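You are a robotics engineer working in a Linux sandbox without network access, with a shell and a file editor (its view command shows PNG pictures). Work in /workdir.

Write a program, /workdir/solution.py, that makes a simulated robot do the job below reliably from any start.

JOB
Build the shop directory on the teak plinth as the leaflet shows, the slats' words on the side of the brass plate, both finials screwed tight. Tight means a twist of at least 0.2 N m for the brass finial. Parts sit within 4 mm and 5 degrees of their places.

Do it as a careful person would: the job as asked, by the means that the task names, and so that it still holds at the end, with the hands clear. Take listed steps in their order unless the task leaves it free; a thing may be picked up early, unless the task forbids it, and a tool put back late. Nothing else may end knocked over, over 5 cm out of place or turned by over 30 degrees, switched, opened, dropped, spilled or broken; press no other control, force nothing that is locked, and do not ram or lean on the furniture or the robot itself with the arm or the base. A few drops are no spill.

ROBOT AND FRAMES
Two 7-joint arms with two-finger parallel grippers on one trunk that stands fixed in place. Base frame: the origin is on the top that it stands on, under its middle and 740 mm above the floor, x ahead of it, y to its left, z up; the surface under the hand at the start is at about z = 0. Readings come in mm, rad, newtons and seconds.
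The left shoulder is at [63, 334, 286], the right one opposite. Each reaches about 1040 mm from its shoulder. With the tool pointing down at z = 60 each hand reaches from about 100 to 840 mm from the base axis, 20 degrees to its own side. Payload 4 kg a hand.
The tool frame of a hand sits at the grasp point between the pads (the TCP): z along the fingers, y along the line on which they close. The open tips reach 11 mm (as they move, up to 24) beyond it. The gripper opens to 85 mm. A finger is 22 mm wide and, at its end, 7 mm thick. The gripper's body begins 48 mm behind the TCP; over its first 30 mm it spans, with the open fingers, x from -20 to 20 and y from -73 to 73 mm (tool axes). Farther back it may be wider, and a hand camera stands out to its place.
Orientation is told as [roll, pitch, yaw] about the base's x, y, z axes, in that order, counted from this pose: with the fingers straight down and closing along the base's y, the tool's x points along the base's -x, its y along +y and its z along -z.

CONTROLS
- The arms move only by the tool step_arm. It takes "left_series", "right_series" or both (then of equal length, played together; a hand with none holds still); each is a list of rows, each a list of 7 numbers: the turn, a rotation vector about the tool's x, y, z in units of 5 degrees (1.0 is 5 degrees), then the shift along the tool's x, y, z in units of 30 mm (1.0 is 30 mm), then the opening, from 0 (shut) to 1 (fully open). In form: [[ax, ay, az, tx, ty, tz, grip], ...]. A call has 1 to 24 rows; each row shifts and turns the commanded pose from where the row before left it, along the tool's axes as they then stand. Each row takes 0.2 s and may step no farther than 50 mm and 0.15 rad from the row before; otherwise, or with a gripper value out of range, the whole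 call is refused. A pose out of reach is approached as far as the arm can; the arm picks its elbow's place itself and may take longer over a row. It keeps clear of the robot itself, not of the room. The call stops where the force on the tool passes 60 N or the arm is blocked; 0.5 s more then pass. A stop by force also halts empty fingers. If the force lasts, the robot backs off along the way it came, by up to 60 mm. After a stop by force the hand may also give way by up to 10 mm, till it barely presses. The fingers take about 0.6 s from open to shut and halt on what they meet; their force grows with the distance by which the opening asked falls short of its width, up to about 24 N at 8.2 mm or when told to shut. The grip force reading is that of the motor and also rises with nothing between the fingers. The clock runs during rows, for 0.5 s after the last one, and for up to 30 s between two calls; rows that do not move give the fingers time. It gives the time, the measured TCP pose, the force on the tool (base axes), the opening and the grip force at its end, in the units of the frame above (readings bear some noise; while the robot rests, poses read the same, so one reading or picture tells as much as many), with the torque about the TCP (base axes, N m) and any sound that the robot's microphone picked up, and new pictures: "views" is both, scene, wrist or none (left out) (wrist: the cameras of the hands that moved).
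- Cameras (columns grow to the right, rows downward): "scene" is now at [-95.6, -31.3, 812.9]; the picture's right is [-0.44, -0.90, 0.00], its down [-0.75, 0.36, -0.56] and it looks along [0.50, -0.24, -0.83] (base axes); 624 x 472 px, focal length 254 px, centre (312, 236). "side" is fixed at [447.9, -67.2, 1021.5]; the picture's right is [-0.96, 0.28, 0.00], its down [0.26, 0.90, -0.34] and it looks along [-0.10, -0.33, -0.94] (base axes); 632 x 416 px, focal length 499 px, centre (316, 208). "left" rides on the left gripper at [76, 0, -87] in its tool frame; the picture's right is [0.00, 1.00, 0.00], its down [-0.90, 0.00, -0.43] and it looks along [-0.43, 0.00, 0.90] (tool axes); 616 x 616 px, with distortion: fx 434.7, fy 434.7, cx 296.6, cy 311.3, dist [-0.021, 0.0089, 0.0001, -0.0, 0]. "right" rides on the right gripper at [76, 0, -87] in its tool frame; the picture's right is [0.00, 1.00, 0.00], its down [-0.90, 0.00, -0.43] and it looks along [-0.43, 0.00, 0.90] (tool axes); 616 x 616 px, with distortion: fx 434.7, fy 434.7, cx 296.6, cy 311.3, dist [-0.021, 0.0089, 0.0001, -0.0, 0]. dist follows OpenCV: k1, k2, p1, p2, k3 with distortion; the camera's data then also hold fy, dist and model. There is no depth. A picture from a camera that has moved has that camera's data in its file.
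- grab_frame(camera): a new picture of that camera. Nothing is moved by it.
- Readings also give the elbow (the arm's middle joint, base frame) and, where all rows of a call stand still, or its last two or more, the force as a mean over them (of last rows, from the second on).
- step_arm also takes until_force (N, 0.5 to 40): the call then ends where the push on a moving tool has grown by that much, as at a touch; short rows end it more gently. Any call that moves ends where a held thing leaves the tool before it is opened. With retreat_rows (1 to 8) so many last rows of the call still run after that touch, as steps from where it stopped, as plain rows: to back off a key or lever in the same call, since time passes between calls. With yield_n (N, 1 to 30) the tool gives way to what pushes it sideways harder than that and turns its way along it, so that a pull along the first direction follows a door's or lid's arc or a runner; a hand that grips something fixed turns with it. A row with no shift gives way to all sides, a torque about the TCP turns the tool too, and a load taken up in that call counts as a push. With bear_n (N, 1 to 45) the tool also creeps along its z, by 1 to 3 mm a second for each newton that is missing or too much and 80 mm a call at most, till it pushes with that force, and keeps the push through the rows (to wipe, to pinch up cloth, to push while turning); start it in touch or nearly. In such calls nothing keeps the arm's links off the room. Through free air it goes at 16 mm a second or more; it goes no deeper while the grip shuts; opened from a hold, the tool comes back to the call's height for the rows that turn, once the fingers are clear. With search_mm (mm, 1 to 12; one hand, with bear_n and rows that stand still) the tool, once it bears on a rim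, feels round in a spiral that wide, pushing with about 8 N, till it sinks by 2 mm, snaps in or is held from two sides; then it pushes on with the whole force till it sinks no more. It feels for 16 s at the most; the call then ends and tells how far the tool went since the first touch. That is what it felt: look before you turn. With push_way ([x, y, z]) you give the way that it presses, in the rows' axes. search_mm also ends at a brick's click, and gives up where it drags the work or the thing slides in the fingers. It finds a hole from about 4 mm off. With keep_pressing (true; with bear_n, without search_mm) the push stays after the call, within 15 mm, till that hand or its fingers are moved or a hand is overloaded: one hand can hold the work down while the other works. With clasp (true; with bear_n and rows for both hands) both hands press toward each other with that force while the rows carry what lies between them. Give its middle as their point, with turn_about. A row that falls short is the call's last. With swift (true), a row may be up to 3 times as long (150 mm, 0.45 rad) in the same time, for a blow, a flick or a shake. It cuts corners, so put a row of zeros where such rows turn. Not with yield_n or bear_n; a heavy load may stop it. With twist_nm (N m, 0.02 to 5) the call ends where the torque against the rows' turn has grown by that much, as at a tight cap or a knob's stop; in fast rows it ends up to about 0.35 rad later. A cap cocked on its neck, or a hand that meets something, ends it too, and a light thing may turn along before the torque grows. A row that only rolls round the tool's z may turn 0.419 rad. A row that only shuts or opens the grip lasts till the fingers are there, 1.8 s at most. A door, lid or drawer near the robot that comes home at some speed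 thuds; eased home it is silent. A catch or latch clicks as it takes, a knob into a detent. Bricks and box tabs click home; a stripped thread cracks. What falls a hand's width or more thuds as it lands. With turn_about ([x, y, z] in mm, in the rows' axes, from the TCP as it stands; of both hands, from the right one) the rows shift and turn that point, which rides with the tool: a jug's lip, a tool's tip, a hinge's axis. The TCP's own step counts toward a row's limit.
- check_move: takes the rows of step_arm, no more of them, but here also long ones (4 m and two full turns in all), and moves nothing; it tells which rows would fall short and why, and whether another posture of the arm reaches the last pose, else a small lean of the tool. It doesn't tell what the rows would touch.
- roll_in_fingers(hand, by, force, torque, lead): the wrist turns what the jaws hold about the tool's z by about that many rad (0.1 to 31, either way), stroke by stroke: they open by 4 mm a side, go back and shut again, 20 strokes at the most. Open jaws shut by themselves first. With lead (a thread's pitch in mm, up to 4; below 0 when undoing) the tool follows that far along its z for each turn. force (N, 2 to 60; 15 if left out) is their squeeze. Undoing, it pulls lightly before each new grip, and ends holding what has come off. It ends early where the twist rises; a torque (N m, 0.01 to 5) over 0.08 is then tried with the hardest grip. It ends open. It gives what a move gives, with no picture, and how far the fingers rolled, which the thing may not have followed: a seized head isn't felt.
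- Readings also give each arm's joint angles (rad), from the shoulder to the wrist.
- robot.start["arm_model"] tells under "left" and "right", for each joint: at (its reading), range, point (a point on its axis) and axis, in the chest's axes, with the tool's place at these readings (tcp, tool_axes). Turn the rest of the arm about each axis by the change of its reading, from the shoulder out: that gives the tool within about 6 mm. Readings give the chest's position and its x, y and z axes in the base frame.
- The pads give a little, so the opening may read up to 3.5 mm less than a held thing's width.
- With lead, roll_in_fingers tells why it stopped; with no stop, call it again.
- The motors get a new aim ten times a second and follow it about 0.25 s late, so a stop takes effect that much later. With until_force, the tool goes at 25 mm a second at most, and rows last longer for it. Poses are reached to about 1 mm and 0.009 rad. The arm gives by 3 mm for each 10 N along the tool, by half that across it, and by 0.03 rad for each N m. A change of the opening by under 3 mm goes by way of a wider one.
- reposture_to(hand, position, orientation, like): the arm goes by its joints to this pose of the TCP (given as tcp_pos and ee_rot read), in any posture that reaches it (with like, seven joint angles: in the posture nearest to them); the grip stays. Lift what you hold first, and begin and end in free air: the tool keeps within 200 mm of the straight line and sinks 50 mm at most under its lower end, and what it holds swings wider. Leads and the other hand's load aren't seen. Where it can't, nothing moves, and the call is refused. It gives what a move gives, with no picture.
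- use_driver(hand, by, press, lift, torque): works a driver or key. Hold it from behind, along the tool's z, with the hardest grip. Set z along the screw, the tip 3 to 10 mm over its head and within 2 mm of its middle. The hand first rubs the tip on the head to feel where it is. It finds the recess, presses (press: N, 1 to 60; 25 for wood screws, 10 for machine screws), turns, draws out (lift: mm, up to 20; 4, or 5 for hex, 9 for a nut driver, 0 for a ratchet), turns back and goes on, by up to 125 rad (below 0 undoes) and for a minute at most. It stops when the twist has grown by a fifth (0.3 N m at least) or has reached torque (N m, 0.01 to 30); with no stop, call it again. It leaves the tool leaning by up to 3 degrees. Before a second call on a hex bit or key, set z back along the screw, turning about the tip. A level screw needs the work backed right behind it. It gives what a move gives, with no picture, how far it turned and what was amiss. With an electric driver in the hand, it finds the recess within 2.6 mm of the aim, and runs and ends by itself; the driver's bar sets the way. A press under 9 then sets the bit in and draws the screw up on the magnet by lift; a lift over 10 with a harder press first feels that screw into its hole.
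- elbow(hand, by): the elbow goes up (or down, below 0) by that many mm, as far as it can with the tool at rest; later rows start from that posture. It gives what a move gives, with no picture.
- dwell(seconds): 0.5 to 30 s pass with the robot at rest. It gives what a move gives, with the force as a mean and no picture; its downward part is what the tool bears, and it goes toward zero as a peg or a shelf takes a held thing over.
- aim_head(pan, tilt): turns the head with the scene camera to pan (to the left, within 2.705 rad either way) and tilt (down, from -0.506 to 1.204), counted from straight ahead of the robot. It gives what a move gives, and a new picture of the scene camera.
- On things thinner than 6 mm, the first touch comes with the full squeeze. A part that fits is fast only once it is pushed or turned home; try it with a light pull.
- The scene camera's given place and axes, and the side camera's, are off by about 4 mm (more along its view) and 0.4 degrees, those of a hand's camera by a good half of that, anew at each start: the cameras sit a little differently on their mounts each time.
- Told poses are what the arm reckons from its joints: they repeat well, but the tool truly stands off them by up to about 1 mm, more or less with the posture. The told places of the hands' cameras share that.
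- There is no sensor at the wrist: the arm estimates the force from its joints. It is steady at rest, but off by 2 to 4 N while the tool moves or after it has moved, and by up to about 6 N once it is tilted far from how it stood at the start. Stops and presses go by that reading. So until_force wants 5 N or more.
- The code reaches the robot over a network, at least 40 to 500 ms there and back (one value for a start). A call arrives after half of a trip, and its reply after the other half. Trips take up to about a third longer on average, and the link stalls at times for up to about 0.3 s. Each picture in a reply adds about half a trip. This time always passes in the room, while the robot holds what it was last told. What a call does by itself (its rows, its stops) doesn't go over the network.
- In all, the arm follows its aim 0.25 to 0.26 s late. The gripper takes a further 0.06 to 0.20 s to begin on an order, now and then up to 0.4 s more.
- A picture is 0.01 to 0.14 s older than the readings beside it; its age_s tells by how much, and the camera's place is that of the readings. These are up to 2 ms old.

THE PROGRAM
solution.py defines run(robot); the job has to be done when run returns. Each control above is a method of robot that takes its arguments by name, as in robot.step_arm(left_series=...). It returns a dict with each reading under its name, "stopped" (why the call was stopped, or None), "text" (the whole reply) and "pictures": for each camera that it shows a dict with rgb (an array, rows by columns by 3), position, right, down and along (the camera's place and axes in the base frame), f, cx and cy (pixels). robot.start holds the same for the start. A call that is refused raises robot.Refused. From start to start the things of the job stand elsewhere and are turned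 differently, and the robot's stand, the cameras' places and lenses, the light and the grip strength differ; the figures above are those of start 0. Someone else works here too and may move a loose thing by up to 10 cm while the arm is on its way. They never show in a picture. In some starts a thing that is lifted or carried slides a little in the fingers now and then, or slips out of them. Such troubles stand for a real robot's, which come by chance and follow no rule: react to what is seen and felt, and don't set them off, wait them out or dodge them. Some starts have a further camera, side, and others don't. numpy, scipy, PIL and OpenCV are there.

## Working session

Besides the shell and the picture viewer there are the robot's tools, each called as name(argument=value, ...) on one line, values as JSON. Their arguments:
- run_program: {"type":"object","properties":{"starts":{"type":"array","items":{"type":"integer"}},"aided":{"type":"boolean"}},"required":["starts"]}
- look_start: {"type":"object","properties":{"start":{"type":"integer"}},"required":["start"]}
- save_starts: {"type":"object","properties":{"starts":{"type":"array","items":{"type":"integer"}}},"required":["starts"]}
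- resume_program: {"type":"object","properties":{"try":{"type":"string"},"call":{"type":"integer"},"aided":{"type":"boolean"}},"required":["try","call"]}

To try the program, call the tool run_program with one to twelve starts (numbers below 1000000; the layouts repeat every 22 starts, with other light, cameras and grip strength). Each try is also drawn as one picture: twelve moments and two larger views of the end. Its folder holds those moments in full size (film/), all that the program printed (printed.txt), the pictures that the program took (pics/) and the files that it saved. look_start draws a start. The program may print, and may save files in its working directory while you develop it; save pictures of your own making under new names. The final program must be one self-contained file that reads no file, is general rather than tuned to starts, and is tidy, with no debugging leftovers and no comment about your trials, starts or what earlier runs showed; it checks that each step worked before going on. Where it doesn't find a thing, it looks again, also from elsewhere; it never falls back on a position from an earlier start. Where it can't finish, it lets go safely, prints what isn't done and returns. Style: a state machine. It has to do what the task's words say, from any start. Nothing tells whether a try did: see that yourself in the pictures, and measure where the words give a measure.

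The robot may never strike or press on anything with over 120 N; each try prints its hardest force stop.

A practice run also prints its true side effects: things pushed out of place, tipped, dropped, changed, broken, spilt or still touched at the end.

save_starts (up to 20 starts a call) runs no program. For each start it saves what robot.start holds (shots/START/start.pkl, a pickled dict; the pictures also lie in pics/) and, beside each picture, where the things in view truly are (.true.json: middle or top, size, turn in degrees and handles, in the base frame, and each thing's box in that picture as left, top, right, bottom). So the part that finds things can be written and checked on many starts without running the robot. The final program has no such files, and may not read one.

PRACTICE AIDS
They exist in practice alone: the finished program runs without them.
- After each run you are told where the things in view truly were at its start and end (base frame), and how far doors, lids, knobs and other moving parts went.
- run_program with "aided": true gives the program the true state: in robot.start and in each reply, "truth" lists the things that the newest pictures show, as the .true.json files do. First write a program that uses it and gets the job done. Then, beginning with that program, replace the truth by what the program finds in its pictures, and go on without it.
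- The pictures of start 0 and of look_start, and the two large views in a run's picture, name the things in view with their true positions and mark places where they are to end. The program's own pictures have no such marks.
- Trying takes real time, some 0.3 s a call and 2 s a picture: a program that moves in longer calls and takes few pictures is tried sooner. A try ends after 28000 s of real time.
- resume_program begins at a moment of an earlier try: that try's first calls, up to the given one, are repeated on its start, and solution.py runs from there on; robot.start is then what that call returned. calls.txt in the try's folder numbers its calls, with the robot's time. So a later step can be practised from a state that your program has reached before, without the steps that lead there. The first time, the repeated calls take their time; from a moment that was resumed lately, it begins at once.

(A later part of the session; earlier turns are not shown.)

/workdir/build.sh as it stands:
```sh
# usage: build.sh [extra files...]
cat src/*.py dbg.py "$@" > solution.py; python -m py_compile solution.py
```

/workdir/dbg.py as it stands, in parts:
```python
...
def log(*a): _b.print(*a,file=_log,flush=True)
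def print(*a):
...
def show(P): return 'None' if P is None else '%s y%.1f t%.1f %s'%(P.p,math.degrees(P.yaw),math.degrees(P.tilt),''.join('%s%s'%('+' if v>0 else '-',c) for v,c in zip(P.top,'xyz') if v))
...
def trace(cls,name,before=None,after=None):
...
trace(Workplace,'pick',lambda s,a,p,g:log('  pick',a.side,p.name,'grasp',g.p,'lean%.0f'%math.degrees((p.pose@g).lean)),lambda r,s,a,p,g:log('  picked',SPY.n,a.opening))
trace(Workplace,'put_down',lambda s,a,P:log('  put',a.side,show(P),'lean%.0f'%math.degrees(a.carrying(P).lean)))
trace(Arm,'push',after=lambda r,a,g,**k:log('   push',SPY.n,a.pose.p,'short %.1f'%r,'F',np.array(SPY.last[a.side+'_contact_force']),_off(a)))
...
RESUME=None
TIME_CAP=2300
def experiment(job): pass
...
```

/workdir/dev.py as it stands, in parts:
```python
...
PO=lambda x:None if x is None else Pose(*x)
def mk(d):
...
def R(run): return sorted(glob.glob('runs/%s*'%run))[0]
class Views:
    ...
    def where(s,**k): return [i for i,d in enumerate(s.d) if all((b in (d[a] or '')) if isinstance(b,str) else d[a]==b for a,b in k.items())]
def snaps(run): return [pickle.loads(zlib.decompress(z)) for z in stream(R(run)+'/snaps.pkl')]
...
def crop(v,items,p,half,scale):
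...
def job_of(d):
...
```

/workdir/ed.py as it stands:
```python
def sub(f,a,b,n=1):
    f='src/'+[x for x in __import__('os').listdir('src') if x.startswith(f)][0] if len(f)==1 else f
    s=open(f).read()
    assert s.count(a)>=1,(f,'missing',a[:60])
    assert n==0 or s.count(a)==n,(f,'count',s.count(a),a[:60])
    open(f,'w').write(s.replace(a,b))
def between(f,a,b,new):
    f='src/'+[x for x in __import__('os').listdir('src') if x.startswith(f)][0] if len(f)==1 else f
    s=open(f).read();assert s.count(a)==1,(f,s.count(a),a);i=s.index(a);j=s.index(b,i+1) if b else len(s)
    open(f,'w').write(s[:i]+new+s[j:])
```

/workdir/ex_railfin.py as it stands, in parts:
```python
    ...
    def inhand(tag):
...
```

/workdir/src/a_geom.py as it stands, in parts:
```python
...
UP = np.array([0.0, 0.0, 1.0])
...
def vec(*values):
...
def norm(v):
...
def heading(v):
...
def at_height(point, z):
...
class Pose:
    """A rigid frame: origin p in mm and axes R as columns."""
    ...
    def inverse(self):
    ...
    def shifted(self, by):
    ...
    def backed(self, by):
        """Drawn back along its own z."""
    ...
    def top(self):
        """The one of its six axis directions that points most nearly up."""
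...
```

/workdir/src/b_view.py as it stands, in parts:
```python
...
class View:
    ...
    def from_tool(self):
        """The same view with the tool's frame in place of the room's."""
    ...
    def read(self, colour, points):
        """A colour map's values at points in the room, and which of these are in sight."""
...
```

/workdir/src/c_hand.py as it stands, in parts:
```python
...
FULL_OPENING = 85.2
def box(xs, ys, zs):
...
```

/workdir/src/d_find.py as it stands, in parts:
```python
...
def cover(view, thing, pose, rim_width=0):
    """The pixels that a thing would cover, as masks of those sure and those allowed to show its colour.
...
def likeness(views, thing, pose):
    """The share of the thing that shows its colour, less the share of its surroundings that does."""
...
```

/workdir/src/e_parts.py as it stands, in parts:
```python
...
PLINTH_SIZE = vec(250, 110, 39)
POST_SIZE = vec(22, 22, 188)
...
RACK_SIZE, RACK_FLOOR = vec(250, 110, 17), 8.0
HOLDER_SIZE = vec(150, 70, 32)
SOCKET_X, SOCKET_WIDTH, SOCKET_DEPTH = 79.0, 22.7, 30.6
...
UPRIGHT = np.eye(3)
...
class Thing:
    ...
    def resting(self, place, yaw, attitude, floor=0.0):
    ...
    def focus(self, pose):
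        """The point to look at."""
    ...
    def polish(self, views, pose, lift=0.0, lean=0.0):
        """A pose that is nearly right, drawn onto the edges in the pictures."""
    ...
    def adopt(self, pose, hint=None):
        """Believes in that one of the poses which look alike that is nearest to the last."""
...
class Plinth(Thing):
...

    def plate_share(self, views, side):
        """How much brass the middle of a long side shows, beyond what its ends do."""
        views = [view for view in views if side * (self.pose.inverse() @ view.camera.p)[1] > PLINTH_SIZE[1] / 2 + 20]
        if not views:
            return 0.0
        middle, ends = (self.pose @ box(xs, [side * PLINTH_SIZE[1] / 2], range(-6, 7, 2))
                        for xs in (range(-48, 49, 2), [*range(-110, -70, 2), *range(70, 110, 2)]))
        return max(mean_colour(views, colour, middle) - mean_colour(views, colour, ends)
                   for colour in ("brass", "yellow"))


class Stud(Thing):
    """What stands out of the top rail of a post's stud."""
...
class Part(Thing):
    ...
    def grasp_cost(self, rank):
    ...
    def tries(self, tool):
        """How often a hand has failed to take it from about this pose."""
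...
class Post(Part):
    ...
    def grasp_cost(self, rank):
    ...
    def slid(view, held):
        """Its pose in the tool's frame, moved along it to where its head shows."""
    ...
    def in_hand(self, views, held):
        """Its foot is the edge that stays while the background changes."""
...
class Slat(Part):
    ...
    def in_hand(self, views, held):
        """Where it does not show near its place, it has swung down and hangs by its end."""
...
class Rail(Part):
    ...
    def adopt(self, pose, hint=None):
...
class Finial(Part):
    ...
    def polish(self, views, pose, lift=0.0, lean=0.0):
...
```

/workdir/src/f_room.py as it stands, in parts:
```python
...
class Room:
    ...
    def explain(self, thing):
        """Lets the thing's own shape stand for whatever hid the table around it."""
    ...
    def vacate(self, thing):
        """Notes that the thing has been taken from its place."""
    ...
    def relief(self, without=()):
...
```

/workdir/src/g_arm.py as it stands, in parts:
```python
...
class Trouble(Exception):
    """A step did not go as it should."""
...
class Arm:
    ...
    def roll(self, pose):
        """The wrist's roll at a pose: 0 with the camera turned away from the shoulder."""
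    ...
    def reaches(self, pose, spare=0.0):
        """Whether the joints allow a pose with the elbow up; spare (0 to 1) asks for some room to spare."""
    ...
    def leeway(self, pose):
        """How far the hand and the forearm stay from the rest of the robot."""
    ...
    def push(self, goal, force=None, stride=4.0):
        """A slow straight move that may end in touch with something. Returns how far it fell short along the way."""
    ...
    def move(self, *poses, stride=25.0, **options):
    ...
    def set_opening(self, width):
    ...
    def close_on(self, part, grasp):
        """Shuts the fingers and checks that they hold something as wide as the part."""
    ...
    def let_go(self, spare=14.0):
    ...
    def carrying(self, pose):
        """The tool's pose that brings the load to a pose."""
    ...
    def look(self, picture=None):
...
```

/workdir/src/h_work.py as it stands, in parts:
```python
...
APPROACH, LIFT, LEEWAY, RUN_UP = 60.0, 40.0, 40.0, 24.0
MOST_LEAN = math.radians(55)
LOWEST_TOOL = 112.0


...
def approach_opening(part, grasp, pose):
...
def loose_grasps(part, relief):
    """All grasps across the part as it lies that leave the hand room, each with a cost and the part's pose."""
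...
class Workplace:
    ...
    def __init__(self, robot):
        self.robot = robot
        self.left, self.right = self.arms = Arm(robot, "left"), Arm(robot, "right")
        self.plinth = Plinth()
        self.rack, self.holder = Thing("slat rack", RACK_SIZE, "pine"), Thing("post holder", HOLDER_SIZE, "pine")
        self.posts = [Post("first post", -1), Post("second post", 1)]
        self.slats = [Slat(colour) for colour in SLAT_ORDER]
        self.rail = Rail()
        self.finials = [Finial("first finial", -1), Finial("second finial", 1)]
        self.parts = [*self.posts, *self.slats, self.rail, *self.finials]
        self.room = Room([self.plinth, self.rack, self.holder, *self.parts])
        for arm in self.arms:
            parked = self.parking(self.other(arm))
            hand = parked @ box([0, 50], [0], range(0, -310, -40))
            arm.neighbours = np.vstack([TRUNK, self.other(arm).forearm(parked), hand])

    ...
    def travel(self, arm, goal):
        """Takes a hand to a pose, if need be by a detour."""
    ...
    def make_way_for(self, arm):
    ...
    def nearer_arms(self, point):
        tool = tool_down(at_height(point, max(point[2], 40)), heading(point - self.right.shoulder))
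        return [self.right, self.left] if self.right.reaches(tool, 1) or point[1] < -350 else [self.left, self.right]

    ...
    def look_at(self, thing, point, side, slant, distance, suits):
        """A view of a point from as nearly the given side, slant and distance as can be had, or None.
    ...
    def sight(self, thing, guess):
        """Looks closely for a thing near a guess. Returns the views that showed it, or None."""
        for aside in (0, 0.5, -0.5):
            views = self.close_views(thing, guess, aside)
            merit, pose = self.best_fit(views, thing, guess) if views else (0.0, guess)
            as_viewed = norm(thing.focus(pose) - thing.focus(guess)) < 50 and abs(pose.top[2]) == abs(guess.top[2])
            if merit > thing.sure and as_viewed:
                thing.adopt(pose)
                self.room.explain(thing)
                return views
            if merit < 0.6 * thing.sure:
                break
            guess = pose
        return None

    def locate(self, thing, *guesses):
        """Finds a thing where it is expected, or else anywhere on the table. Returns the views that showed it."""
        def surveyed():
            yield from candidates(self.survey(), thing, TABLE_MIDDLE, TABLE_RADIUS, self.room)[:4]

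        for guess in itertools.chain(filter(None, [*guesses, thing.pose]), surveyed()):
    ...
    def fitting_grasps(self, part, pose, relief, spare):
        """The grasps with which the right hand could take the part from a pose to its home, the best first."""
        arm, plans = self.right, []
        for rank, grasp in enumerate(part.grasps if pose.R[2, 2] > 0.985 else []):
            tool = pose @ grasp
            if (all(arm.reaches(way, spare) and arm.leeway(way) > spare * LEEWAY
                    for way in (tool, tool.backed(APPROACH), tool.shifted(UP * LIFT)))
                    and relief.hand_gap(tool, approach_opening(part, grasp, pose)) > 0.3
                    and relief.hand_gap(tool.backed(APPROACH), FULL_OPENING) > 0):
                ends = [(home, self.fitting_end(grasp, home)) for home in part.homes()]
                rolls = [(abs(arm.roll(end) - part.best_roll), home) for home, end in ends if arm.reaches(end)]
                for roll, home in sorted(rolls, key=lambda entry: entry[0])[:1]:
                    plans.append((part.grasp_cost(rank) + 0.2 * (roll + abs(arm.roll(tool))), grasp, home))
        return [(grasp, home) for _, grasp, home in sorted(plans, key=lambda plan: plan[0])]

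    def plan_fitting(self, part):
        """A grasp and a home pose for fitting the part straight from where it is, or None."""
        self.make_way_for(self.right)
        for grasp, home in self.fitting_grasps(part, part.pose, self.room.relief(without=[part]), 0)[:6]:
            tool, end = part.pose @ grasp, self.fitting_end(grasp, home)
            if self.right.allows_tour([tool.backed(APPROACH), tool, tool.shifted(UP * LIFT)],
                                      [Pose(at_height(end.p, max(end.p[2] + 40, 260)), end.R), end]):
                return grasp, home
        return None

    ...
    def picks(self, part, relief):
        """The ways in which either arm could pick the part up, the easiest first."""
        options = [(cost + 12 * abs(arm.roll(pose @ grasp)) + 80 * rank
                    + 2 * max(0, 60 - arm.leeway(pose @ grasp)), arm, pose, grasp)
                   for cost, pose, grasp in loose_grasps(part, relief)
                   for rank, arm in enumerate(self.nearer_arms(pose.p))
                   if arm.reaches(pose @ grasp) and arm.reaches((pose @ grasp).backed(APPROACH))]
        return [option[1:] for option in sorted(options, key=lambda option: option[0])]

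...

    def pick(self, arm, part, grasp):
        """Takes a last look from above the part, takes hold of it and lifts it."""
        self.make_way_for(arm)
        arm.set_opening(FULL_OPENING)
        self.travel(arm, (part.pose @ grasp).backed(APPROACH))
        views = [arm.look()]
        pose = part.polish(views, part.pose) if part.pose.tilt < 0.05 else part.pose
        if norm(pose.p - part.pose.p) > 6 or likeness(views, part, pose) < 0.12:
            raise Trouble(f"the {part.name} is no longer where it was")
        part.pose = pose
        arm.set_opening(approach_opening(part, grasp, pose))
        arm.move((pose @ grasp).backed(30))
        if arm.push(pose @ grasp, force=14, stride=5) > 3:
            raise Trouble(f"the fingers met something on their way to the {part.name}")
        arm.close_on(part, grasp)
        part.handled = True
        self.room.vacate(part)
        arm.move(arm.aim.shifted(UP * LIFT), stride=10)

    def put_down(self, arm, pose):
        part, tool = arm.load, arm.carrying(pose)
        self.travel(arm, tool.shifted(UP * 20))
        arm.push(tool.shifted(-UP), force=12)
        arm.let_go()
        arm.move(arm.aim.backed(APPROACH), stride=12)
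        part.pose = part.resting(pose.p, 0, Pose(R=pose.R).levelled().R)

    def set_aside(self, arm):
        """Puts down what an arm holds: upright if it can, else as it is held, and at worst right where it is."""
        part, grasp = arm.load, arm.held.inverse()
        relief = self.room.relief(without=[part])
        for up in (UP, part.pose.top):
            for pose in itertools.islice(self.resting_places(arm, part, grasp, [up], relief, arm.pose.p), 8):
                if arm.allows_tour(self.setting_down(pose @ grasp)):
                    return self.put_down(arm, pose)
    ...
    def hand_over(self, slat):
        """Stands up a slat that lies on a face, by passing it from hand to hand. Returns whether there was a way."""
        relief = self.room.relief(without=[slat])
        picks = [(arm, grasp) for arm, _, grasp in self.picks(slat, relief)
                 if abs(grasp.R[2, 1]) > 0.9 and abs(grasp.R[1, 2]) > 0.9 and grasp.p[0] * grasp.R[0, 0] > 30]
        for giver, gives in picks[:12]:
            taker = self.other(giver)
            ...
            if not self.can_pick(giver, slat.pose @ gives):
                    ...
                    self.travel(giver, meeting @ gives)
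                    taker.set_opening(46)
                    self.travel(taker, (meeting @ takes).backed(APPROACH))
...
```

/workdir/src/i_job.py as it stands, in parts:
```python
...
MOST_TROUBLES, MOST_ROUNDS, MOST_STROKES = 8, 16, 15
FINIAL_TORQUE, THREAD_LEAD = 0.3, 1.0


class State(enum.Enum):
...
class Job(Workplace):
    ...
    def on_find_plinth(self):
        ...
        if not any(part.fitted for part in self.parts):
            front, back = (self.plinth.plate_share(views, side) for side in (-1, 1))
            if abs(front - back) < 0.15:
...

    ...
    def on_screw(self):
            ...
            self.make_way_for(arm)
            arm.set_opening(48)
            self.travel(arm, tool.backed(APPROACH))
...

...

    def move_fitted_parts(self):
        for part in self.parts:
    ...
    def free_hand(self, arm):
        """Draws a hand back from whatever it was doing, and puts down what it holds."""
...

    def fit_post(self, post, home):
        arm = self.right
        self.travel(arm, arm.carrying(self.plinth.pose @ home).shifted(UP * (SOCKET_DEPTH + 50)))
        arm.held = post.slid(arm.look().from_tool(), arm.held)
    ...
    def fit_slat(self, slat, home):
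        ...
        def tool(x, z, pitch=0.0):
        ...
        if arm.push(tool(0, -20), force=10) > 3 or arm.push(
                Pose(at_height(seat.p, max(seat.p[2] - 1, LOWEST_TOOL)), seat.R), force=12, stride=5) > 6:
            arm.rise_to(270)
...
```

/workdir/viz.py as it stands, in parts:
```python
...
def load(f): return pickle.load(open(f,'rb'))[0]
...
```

```bash
cd /workdir && cat > t59.py <<'E'
from dev import *
C=[d for d in pickle.load(open('tmp/inhand.pkl','rb')) if 'rail' in d['load']]
old={}
for f in sorted(glob.glob('old/src_ctx10/*.py')): exec(open(f).read(),old)
print(len(C))
for d in C:
    v=mk(d);held=PO(d['held']);a,sa=Rail().in_hand([v.from_tool()],held);b,sb=old['Rail']().in_hand([v.from_tool()],old['Pose'](*d['held']))
    t=[t for t in d['truth'] if 'rail' in t['name']]
    e=lambda h:v.tool.R.T@(v.tool@h.p-t[0]['centre']) if t else 0
    print(d['run'],d['i'],'new',e(a),'%.2f'%sa,'old',e(b),'%.2f'%sb,'nominal',e(held),t and t[0].get('tilt'))
E
python t59.py
```

```text
49
019_start13 81 new [-0.29 -0.55  0.29] 0.81 old [-0.29 -0.55  0.29] 0.81 nominal [-0.32 -0.52 -0.93] 0
019_start13 85 new [-0.57 -0.75 -0.14] 0.74 old [-0.57 -0.75 -0.14] 0.74 nominal [ 3.29 -0.78 10.29] 0
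019_start13 86 new [-0.28 -0.89 -0.11] 0.74 old [-0.28 -0.89 -0.11] 0.74 nominal [ 2.89 -0.93  0.4 ] 0
019_start13 87 new [ 0.41 -1.15 -0.49] 0.71 old [ 0.5  -1.11 -1.11] 0.72 nominal [ 3.42 -1.21 -0.86] 1
019_start13 88 new [-0.94 -0.8  -0.7 ] 0.84 old [-0.94 -0.8  -0.69] 0.84 nominal [ 1.54 -0.73 -0.14] 7
019_start13 89 new [-0.45 -0.93 -0.34] 0.69 old [-0.45 -0.93 -0.34] 0.69 nominal [ 1.69 -0.94 -0.87] 1
019_start13 93 new [ 0.65 -0.58 -1.  ] 0.82 old [ 0.65 -0.58 -1.  ] 0.82 nominal [ 6.08 -0.56  7.39] 0
019_start13 94 new [-0.19 -0.79 -1.04] 0.79 old [ 0.4  -0.79 -1.07] 0.82 nominal [ 5.47 -0.81 -1.18] 1
019_start13 95 new [ 0.85 -0.89 -0.77] 0.82 old [ 0.85 -0.89 -0.77] 0.82 nominal [ 6.16 -0.87 -0.79] 1
019_start13 96 new [ 0.95 -0.75 -0.31] 0.88 old [ 0.95 -0.75 -0.31] 0.88 nominal [ 7.21 -0.74 -0.54] 1
019_start13 97 new [ 0.46 -0.09 -1.25] 0.76 old [ 0.46 -0.09 -1.25] 0.76 nominal [ 6.65 -0.08 -1.54] 1
019_start13 98 new [ 0.81 -0.83 -0.67] 0.82 old [ 0.81 -0.83 -0.67] 0.82 nominal [ 7.03 -0.77 -1.44] 0
021_start1 110 new [-0.92 -0.77 -0.1 ] 0.85 old [-0.92 -0.77 -0.1 ] 0.85 nominal [-0.05 -0.7  -0.29] 0
021_start1 111 new [ 0.21  0.27 -0.85] 0.81 old [ 0.21  0.27 -0.85] 0.81 nominal [ 0.28  0.41 -0.48] 0
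021_start30 199 new [-0.78  0.54  0.19] 0.89 old [-0.78  0.54  0.19] 0.89 nominal [-1.13  0.62 -0.22] 0
021_start30 200 new [-1.53  0.47 -0.51] 0.88 old [-1.53  0.47 -0.51] 0.88 nominal [-1.13  0.75  0.15] 0
021_start32 78 new [ 0.38  0.43 -0.32] 0.82 old [ 0.38  0.43 -0.32] 0.82 nominal [-0.45  0.43 -0.47] 0
021_start32 79 new [-1.76 -0.31 -0.62] 0.89 old [-1.76 -0.31 -0.62] 0.89 nominal [-1.25 -0.29 -0.66] 0
021_start37 98 new [-1.23  0.13 -0.64] 0.76 old [-1.23  0.13 -0.64] 0.76 nominal [-0.78  0.22 -0.63] 0
021_start37 99 new [-0.98 -0.73  0.63] 0.76 old [-0.98 -0.73  0.63] 0.76 nominal [-0.26 -0.73  0.26] 0
021_start38 75 new [-1.37 -0.35  0.92] 0.81 old [-1.37 -0.35  0.92] 0.81 nominal [-1.82 -0.35  0.85] 0
021_start38 76 new [-0.07  0.39  0.72] 0.78 old [-0.07  0.39  0.72] 0.78 nominal [-1.1   0.41  0.96] 0
021_start4 80 new [-1.59  0.38  0.16] 0.87 old [-1.59  0.38  0.16] 0.87 nominal [-1.76  0.36  0.55] 0
021_start4 81 new [-1.26 -0.26 -0.22] 0.79 old [-1.26 -0.26 -0.22] 0.79 nominal [-1.45 -0.29  0.03] 0
021_start40 77 new [-0.01  0.62 -0.57] 0.85 old [-0.01  0.62 -0.57] 0.85 nominal [0.29 0.69 0.39] 0
021_start40 78 new [ 1.26  0.49 -0.52] 0.79 old [ 1.26  0.48 -0.53] 0.79 nominal [ 0.92  0.45 -0.22] 0
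021_start43 106 new [-0.51 -0.37  0.65] 0.86 old [-0.51 -0.37  0.65] 0.86 nominal [-0.68 -0.3   0.23] 0
021_start43 107 new [ 0.13 -0.38  0.62] 0.78 old [ 0.13 -0.38  0.62] 0.78 nominal [-0.61 -0.32  0.13] 0
022_start0 72 new [-0.71  0.35 -0.11] 0.74 old [-0.71  0.35 -0.11] 0.74 nominal [-0.54  0.37  0.82] 0
022_start1 81 new [-0.87 -0.58  0.57] 0.81 old [-0.87 -0.58  0.57] 0.81 nominal [-0.42 -0.53  0.55] 0
022_start11 73 new [-1.68 -0.39  0.52] 0.84 old [-1.68 -0.39  0.52] 0.84 nominal [-0.53 -0.45  1.2 ] 0
022_start2 75 new [-1.56 -0.1   0.95] 0.86 old [-1.56 -0.1   0.95] 0.86 nominal [-0.5  -0.02  0.63] 0
022_start2 76 new [-1.09  0.01  1.08] 0.86 old [-1.09  0.01  1.08] 0.86 nominal [-1.12 -0.01  0.95] 1
022_start21 69 new [-0.01 -1.04  0.66] 0.78 old [-0.01 -1.04  0.66] 0.78 nominal [-1.03 -1.05  0.7 ] 0
022_start28 71 new [-0.65  0.71 -0.  ] 0.79 old [-0.65  0.71  0.  ] 0.79 nominal [-1.49  0.65 -0.45] 0
022_start37 72 new [-1.13 -0.03  0.48] 0.82 old [-1.13 -0.03  0.48] 0.82 nominal [-0.64 -0.05  0.61] 0
022_start43 72 new [ 0.47 -0.13  0.4 ] 0.78 old [ 0.47 -0.13  0.4 ] 0.78 nominal [-0.97 -0.16  0.21] 1
022_start5 72 new [-1.72  0.54  0.09] 0.83 old [-1.72  0.54  0.09] 0.83 nominal [-1.24  0.52  0.38] 0
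022_start9 78 new [-1.51 -0.06  0.75] 0.79 old [-1.51 -0.06  0.75] 0.82 nominal [-1.33 -0.04  0.54] 0
025_start14 119 new [ 0.61 -0.33 -0.11] 0.83 old [ 0.43 -0.44 -0.88] 0.78 nominal [-0.12 -0.34 -0.56] 0
025_start25 77 new [-0.73  0.53 -0.82] 0.67 old [-0.73  0.53 -0.82] 0.67 nominal [-0.96  0.65 -0.1 ] 0
025_start26 80 new [-0.7  -0.24 -0.38] 0.86 old [-0.7  -0.24 -0.38] 0.86 nominal [-1.68 -0.17  0.29] 0
025_start29 93 new [0.3  0.22 0.31] 0.80 old [0.3  0.22 0.31] 0.80 nominal [-0.55  0.26 -3.8 ] 0
025_start30 71 new [-0.28 -0.16  1.64] 0.81 old [-0.28 -0.16  1.64] 0.81 nominal [-1.21 -0.18  0.01] 0
025_start34 83 new [-1.69 -0.28  0.64] 0.82 old [-1.69 -0.28  0.64] 0.82 nominal [-1.52 -0.27  0.3 ] 0
025_start35 74 new [-0.87 -0.07  0.37] 0.82 old [-0.93 -0.07  0.36] 0.84 nominal [-1.26  0.04 -0.34] 0
025_start39 82 new [-1.28 -0.54  0.22] 0.85 old [-1.28 -0.54  0.21] 0.85 nominal [-1.13 -0.61  0.13] 0
025_start42 85 new [-0.2   0.24  0.15] 0.74 old [-0.2   0.24  0.15] 0.74 nominal [1.04 0.28 0.2 ] 0
025_start54 98 new [-0.22  0.13 -0.41] 0.82 old [-0.22  0.13 -0.41] 0.82 nominal [-0.94  0.17 -0.3 ] 180
```

```bash
cd /workdir && cat > t60.py <<'E'
from dev import *
V=Views('025_start54');ids=V.where(part='rail');ims=[]
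for i in ids:
    d=V.d[i];t=[t for t in d['truth'] if 'rail' in t['name']]
    print(i,d['state'],d['load'],t and (t[0]['centre'],t[0].get('tilt')))
E
python t60.py
```

```text
85 LOCATE None ([430.0, -602.0, 7.0], 0)
86 LOCATE None ([430.0, -602.0, 7.0], 0)
87 FIT None ([430.0, -602.0, 7.0], 0)
88 FIND_PLINTH None ([432.0, -500.0, 39.0], 161)
89 FIND_PLINTH None ([432.0, -500.0, 39.0], 161)
90 LOCATE None ([432.0, -500.0, 39.0], 161)
91 LOCATE None ([432.0, -500.0, 39.0], 161)
92 LOCATE None ([432.0, -500.0, 39.0], 161)
93 LOCATE None ([432.0, -500.0, 39.0], 161)
94 REGRASP None ([432.0, -500.0, 39.0], 161)
95 LOCATE None ([425.0, -606.0, 7.0], 180)
96 LOCATE None ([425.0, -606.0, 7.0], 180)
97 FIT None ([425.0, -606.0, 7.0], 180)
98 FIT top rail ([336.0, -391.0, 246.0], 180)
99 LOCATE None ([369.0, -367.0, 203.0], 180)
100 LOCATE None ([369.0, -367.0, 203.0], 180)
```

```bash
cd /workdir && cat > t60.py <<'E'
from dev import *
V=Views('025_start54');ims=[]
for i in (85,86,95,96,87,97):
    v=V[i];t=[t for t in v.x['truth'] if 'rail' in t['name']][0]
    ims.append(crop(v,[],vec(*t['centre']),190,1.6))
cv2.imwrite('tmp/rl.png',np.vstack([np.hstack([ims[0],ims[1],ims[4]]),np.hstack([ims[2],ims[3],ims[5]])]))
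print(t)
E
python t60.py
```

```text
{'name': 'top rail', 'centre': [425.0, -606.0, 7.0], 'size': [200.0, 28.0, 14.0], 'yaw': -45.0, 'tilt': 180, 'foot_top_z': [0.0, 14.0]}
```

View /workdir/tmp/rl.png

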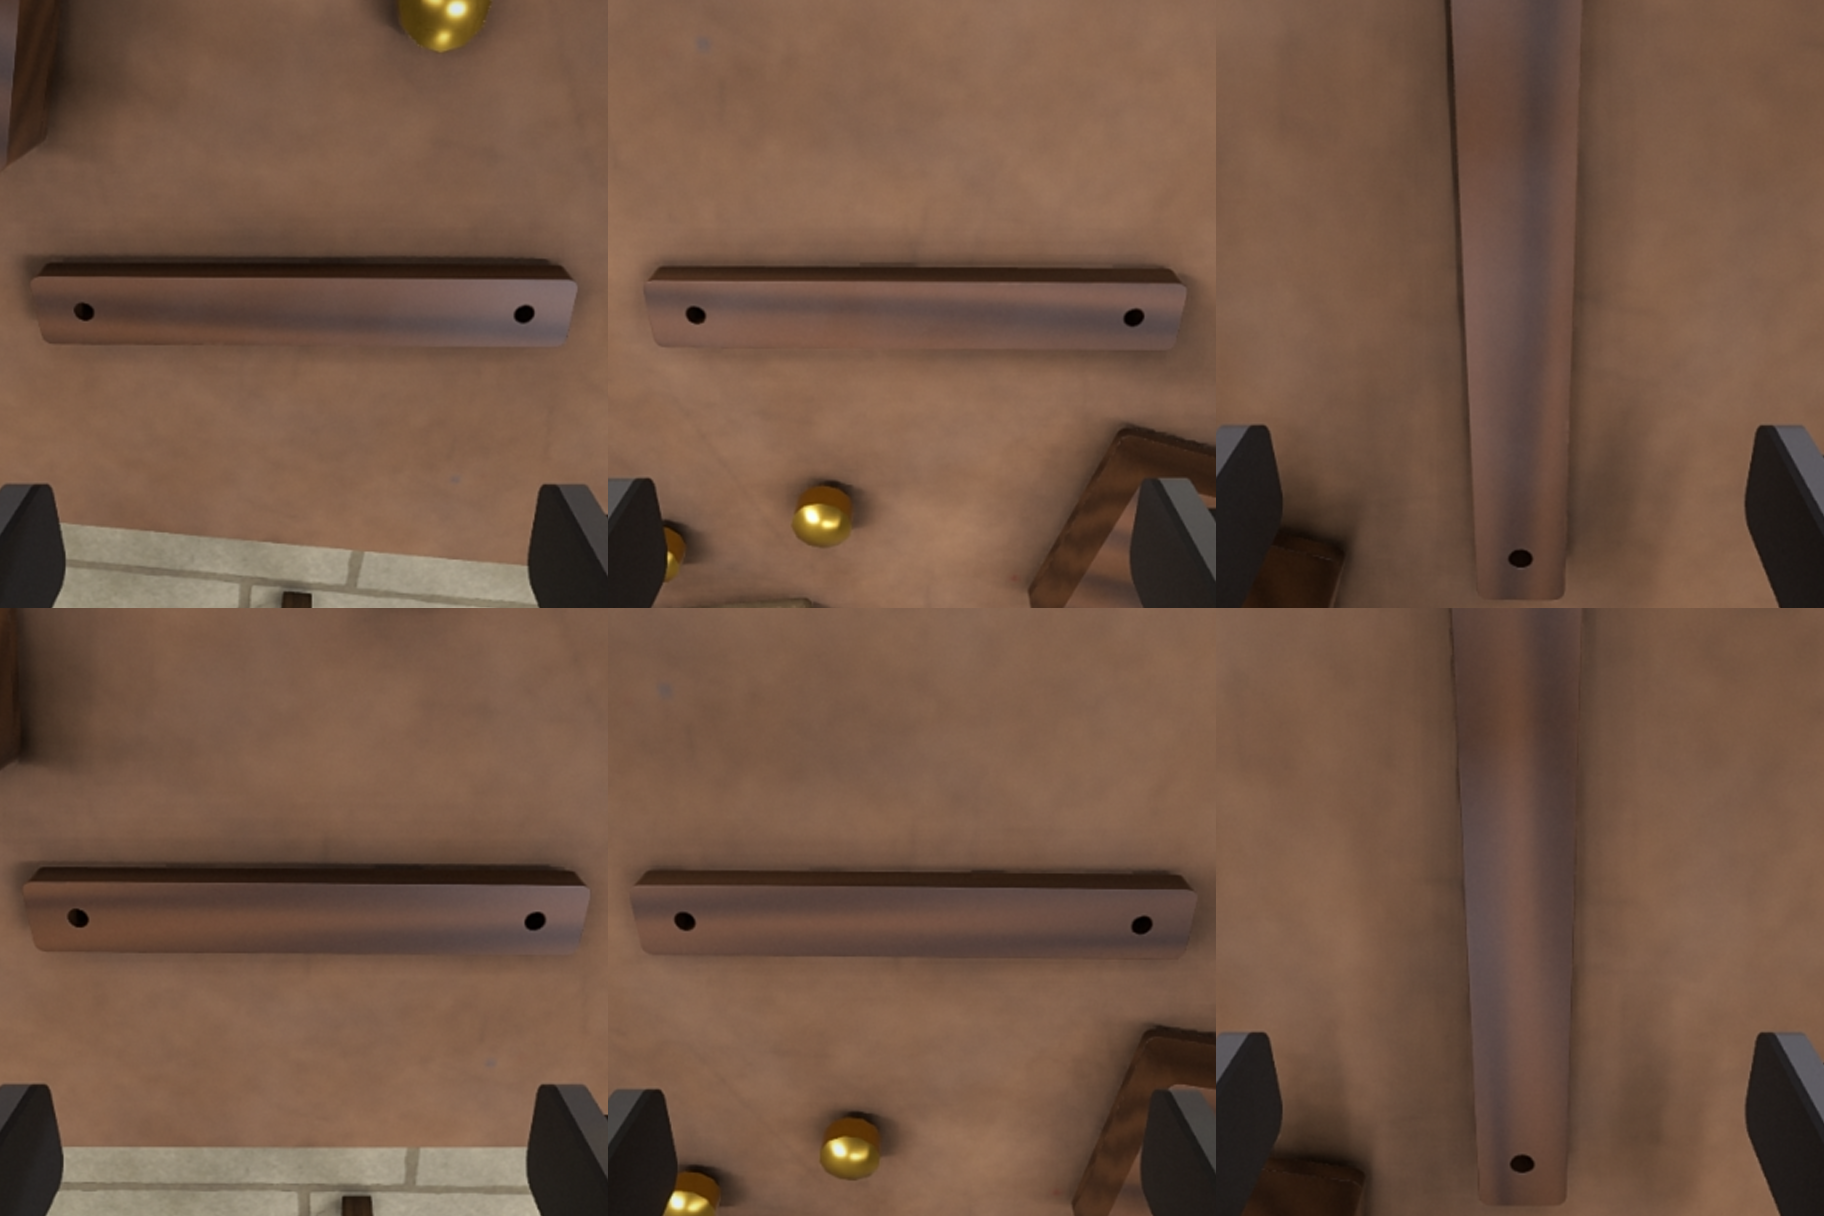

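```bash
cd /workdir && python - <<'E'
from ed import *
# ---- 1 plate
sub('h','''if self.right.reaches(tool, 1) or point[1] < -350 else''','''if self.right.reaches(tool, 1) or point[1] < -290 else''')
between('e','''        views = [view for view in views if side * (self.pose.inverse()''','''        middle, ends = (self.pose @ box(xs''','')
sub('i','''(self.plinth.plate_share(views, side) for side in (-1, 1))''','''(self.plate_share(views, side) for side in (-1, 1))''')
sub('i','''    def move_fitted_parts(self):''','''    def plate_share(self, views, side):
        """How much a long side of the plinth looks like the one with the plate; looked at anew if no view shows it."""
        plinth, normal = self.plinth, side * self.plinth.pose.R[:, 1]

        def suits(sight):
            return sight @ normal > PLINTH_SIZE[1] / 2 + 35

        views = [view for view in views if suits(view.camera.p - plinth.pose.p)] or list(
            filter(None, [self.look_at(plinth, plinth.pose.p, heading(normal), 0.6, 300, suits)]))
        return plinth.plate_share(views, side) if views else 0.0

    def move_fitted_parts(self):''')
# ---- 2 opening while planning
sub('h','''        self.make_way_for(self.right)
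        for grasp, home in self.fitting_grasps(''','''        self.make_way_for(self.right)
        self.right.set_opening(WORK_OPENING)
        for grasp, home in self.fitting_grasps(''')
sub('h','''LOWEST_TOOL = 112.0
''','''LOWEST_TOOL, WORK_OPENING = 112.0, 46.0
''')
sub('h','taker.set_opening(46)','taker.set_opening(WORK_OPENING)')
sub('i','arm.set_opening(48)','arm.set_opening(WORK_OPENING)',0)
# ---- 4 failure memory
sub('h','''            if (all(arm.reaches(way, spare) and arm.leeway(way) > spare * LEEWAY
                    for way in (tool, tool.backed(APPROACH), tool.shifted(UP * LIFT)))
''','''            if (part.tries(tool) < MOST_TRIES
                    and all(arm.reaches(way, spare) and arm.leeway(way) > spare * LEEWAY
                            for way in (tool, tool.backed(APPROACH), tool.shifted(UP * LIFT)))
''')
sub('h','''                    plans.append((part.grasp_cost(rank) + 0.2 * (roll + abs(arm.roll(tool))), grasp, home))
''','''                    cost = part.grasp_cost(rank) + part.tries(tool) + 0.2 * (roll + abs(arm.roll(tool)))
                    plans.append((cost, grasp, home))
''')
sub('h','''        options = [(cost + 12 * abs(arm.roll(pose @ grasp)) + 80 * rank
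                    + 2 * max(0, 60 - arm.leeway(pose @ grasp)), arm, pose, grasp)
                   for cost, pose, grasp in loose_grasps(part, relief)
''','''        options = [(cost + 12 * abs(arm.roll(pose @ grasp)) + 80 * rank + 40 * part.tries(pose @ grasp)
                    + 2 * max(0, 60 - arm.leeway(pose @ grasp)), arm, pose, grasp)
                   for cost, pose, grasp in loose_grasps(part, relief) if part.tries(pose @ grasp) < MOST_TRIES
''')
sub('h','''MOST_LEAN = math.radians(55)
''','''MOST_LEAN, MOST_TRIES, MOST_SLIDE = math.radians(55), 2, 12.0
''')
between('h','''    def pick(self, arm, part, grasp):''','''    def put_down(''','''    def pick(self, arm, part, grasp):
        """Takes a last look from above the part, takes hold of it and lifts it. Until then it counts as a miss."""
        part.misses.append(part.pose @ grasp)
        self.make_way_for(arm)
        arm.set_opening(FULL_OPENING)
        self.travel(arm, (part.pose @ grasp).backed(APPROACH))
        view = arm.look()
        pose = part.polish([view], part.pose) if part.pose.tilt < 0.05 else part.pose
        in_view = view.read(part.colour, [part.focus(pose)])[1].all()
        if norm(pose.p - part.pose.p) > 6 or in_view and likeness([view], part, pose) < 0.12:
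            raise Trouble(f"the {part.name} is no longer where it was")
        part.pose = pose
        arm.set_opening(approach_opening(part, grasp, pose))
        arm.move((pose @ grasp).backed(30))
        if arm.push(pose @ grasp, force=14, stride=5) > 3:
            raise Trouble(f"the fingers met something on their way to the {part.name}")
        arm.close_on(part, grasp)
        part.handled, part.misses = True, []
        self.room.vacate(part)
        arm.move(arm.aim.shifted(UP * LIFT), stride=10)
        if isinstance(part, Post) and pose.top[2] > 0 and grasp.p[2] > POST_SIZE[2] / 2 - 35:
            self.check_lift(arm, part, pose)

    def check_lift(self, arm, post, stand):
        """Sets a post back if it has slid so far in the fingers that its foot may still be in the holder."""
        before, arm.held = arm.held, post.slid(arm.look().from_tool(), arm.held)
        if norm(arm.held.p - before.p) > MOST_SLIDE:
            arm.push(Pose(at_height(arm.aim.p, arm.carrying(stand).p[2] - 3), arm.aim.R), force=8, stride=2)
            arm.let_go()
            post.pose = stand
            arm.move(arm.aim.backed(APPROACH), stride=12)
            raise Trouble(f"the {post.name} slid in the fingers")

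''')
sub('i','''        for arm in self.arms:
            self.free_hand(arm)
        return State.FIND_PLINTH if self.stock_taken else State.TAKE_STOCK
''','''        """After every second trouble with a part the whole table is looked over again."""
        for arm in self.arms:
            self.free_hand(arm)
        return State.FIND_PLINTH if self.stock_taken and self.troubles % 2 else State.TAKE_STOCK
''')
# ---- 5 holder
sub('h','''                self.room.explain(thing)

    # Planning
''','''                self.room.explain(thing)
        self.centre_holder()

    def centre_holder(self):
        """The posts in their holder show better where it is than its own faint colour does."""
        ends = [post.pose.p for post in self.posts if post.pose and post.pose.top[2] and not post.handled]
        if len(ends) == 2 and abs(norm(ends[0] - ends[1]) - HOLDER_PITCH) < 8:
            self.holder.adopt(self.holder.resting(np.mean(ends, 0), heading(ends[0] - ends[1]), UPRIGHT))
            self.room.explain(self.holder)

    # Planning
''')
sub('e','HOLDER_SIZE = vec(150, 70, 32)','HOLDER_SIZE, HOLDER_PITCH = vec(150, 70, 32), 80.0')
sub('i','''seat.R), force=12, stride=5) > 6:''','''seat.R), force=12, stride=5) > 9:''')
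sub('dbg.py',"trace(Workplace,'put_down'","trace(Workplace,'check_lift',lambda s,a,p,st:setattr(s,'_h',a.held),lambda r,s,a,p,st:log('   lift slide',a.held.p-s._h.p))\ntrace(Job,'plate_share',after=lambda r,s,v,side:log('   plate',side,'%.2f'%r))\ntrace(Workplace,'put_down'")
E
sed -n '/def plate_share/,/^$/p' src/e_parts.py; grep -n "MOST_STROKES\|best_roll" src/*.py
```

```text
    def plate_share(self, views, side):
        """How much brass the middle of a long side shows, beyond what its ends do."""
        middle, ends = (self.pose @ box(xs, [side * PLINTH_SIZE[1] / 2], range(-6, 7, 2))
                        for xs in (range(-48, 49, 2), [*range(-110, -70, 2), *range(70, 110, 2)]))
        return max(mean_colour(views, colour, middle) - mean_colour(views, colour, ends)
                   for colour in ("brass", "yellow"))

src/e_parts.py:242:    best_roll = 0.0
src/e_parts.py:451:    best_roll = 1.8
src/h_work.py:267:                rolls = [(abs(arm.roll(end) - part.best_roll), home) for home, end in ends if arm.reaches(end)]
src/i_job.py:5:MOST_TROUBLES, MOST_ROUNDS, MOST_STROKES = 8, 16, 15
src/i_job.py:103:        tool, stopped = tool_down(place, heading(place - arm.shoulder) + finial.best_roll), None
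src/i_job.py:110:        for _ in range(MOST_STROKES):
src/i_job.py:111:            stopped = arm.roll_screw(max(0.5, arm.roll(arm.pose) + finial.best_roll), FINIAL_TORQUE, THREAD_LEAD)
```

```bash
cd /workdir && python - <<'E'
from ed import *
between('h','''        if isinstance(part, Post) and pose.top[2] > 0 and grasp.p[2]''','''    def put_down(''','\n')
sub('h','''MOST_LEAN, MOST_TRIES, MOST_SLIDE = math.radians(55), 2, 12.0''','''MOST_LEAN, MOST_TRIES = math.radians(55), 2''')
sub('i','''    def fit_post(self, post, home):
        arm = self.right
''','''    def check_lift(self, post):
        """Notes how far a post has slid in the fingers as it was lifted, and sets it back if that is far."""
        arm = self.right
        before, arm.held = arm.held, post.slid(arm.look().from_tool(), arm.held)
        slide = norm(arm.held.p - before.p)
        if slide > MOST_SLIDE and arm.push(arm.aim.shifted(UP * (slide - LIFT - 3)), force=8, stride=2) < 7:
            arm.let_go()
            arm.move(arm.aim.backed(APPROACH), stride=12)
            raise Trouble(f"the {post.name} slid in the fingers")

    def fit_post(self, post, home):
        arm = self.right
        self.check_lift(post)
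''')
sub('i','''FINIAL_TORQUE, THREAD_LEAD = 0.3, 1.0
''','''FINIAL_TORQUE, THREAD_LEAD, MOST_SLIDE = 0.3, 1.0, 18.0
''')
sub('dbg.py',"trace(Workplace,'check_lift',lambda s,a,p,st:setattr(s,'_h',a.held),lambda r,s,a,p,st:log('   lift slide',a.held.p-s._h.p))","trace(Job,'check_lift',lambda s,p:setattr(s,'_h',s.right.held),lambda r,s,p:log('   lift slide',s.right.held.p-s._h.p))")
sub('dbg.py',"TIME_CAP=2300","TIME_CAP=2600")
E
sh build.sh && sed -n '/def pick(/,/def put_down/p' src/h_work.py && cat > t61.py <<'E'
from dev import *
# offline: does Post.slid work on views over the holder? use pick-time views is not possible; just smoke-test planning with misses
d=[d for d in snaps('025_start30') if d['state']=='PLAN'][0];job=job_of(d);p=job.part
g=job.fitting_grasps(p,p.pose,job.room.relief(without=[p]),0);print(len(g))
p.misses=[p.pose@g[0][0]]*2;g2=job.fitting_grasps(p,p.pose,job.room.relief(without=[p]),0);print(len(g2),[p.tries(p.pose@x[0]) for x in g])
print(len(job.picks(p,job.room.relief(without=[p]))))
print(show(job.holder.pose));job.centre_holder();print(show(job.holder.pose))
E
python t61.py
```

```text
    def pick(self, arm, part, grasp):
        """Takes a last look from above the part, takes hold of it and lifts it. Until then it counts as a miss."""
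        part.misses.append(part.pose @ grasp)
        self.make_way_for(arm)
        arm.set_opening(FULL_OPENING)
        self.travel(arm, (part.pose @ grasp).backed(APPROACH))
        view = arm.look()
        pose = part.polish([view], part.pose) if part.pose.tilt < 0.05 else part.pose
        in_view = view.read(part.colour, [part.focus(pose)])[1].all()
        if norm(pose.p - part.pose.p) > 6 or in_view and likeness([view], part, pose) < 0.12:
            raise Trouble(f"the {part.name} is no longer where it was")
        part.pose = pose
        arm.set_opening(approach_opening(part, grasp, pose))
        arm.move((pose @ grasp).backed(30))
        if arm.push(pose @ grasp, force=14, stride=5) > 3:
            raise Trouble(f"the fingers met something on their way to the {part.name}")
        arm.close_on(part, grasp)
        part.handled, part.misses = True, []
        self.room.vacate(part)
        arm.move(arm.aim.shifted(UP * LIFT), stride=10)

    def put_down(self, arm, pose):
6
2 [np.int64(2), np.int64(2), np.int64(2), np.int64(2), np.int64(0), np.int64(0)]
152
[ 617.9 -568.5   16. ] y119.1 t0.0 +z
[ 613.4 -567.8   16. ] y118.2 t0.0 +z
```

```bash
cd /workdir && python - <<'E'
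from ed import *
sub('h','''        in_view = view.read(part.colour, [part.focus(pose)])[1].all()
''','''        in_view = cover(view, part, pose)[0][0].sum() > 200
''')
E
sh build.sh && cp -r src old/src_028
```

```text
(no output)
```

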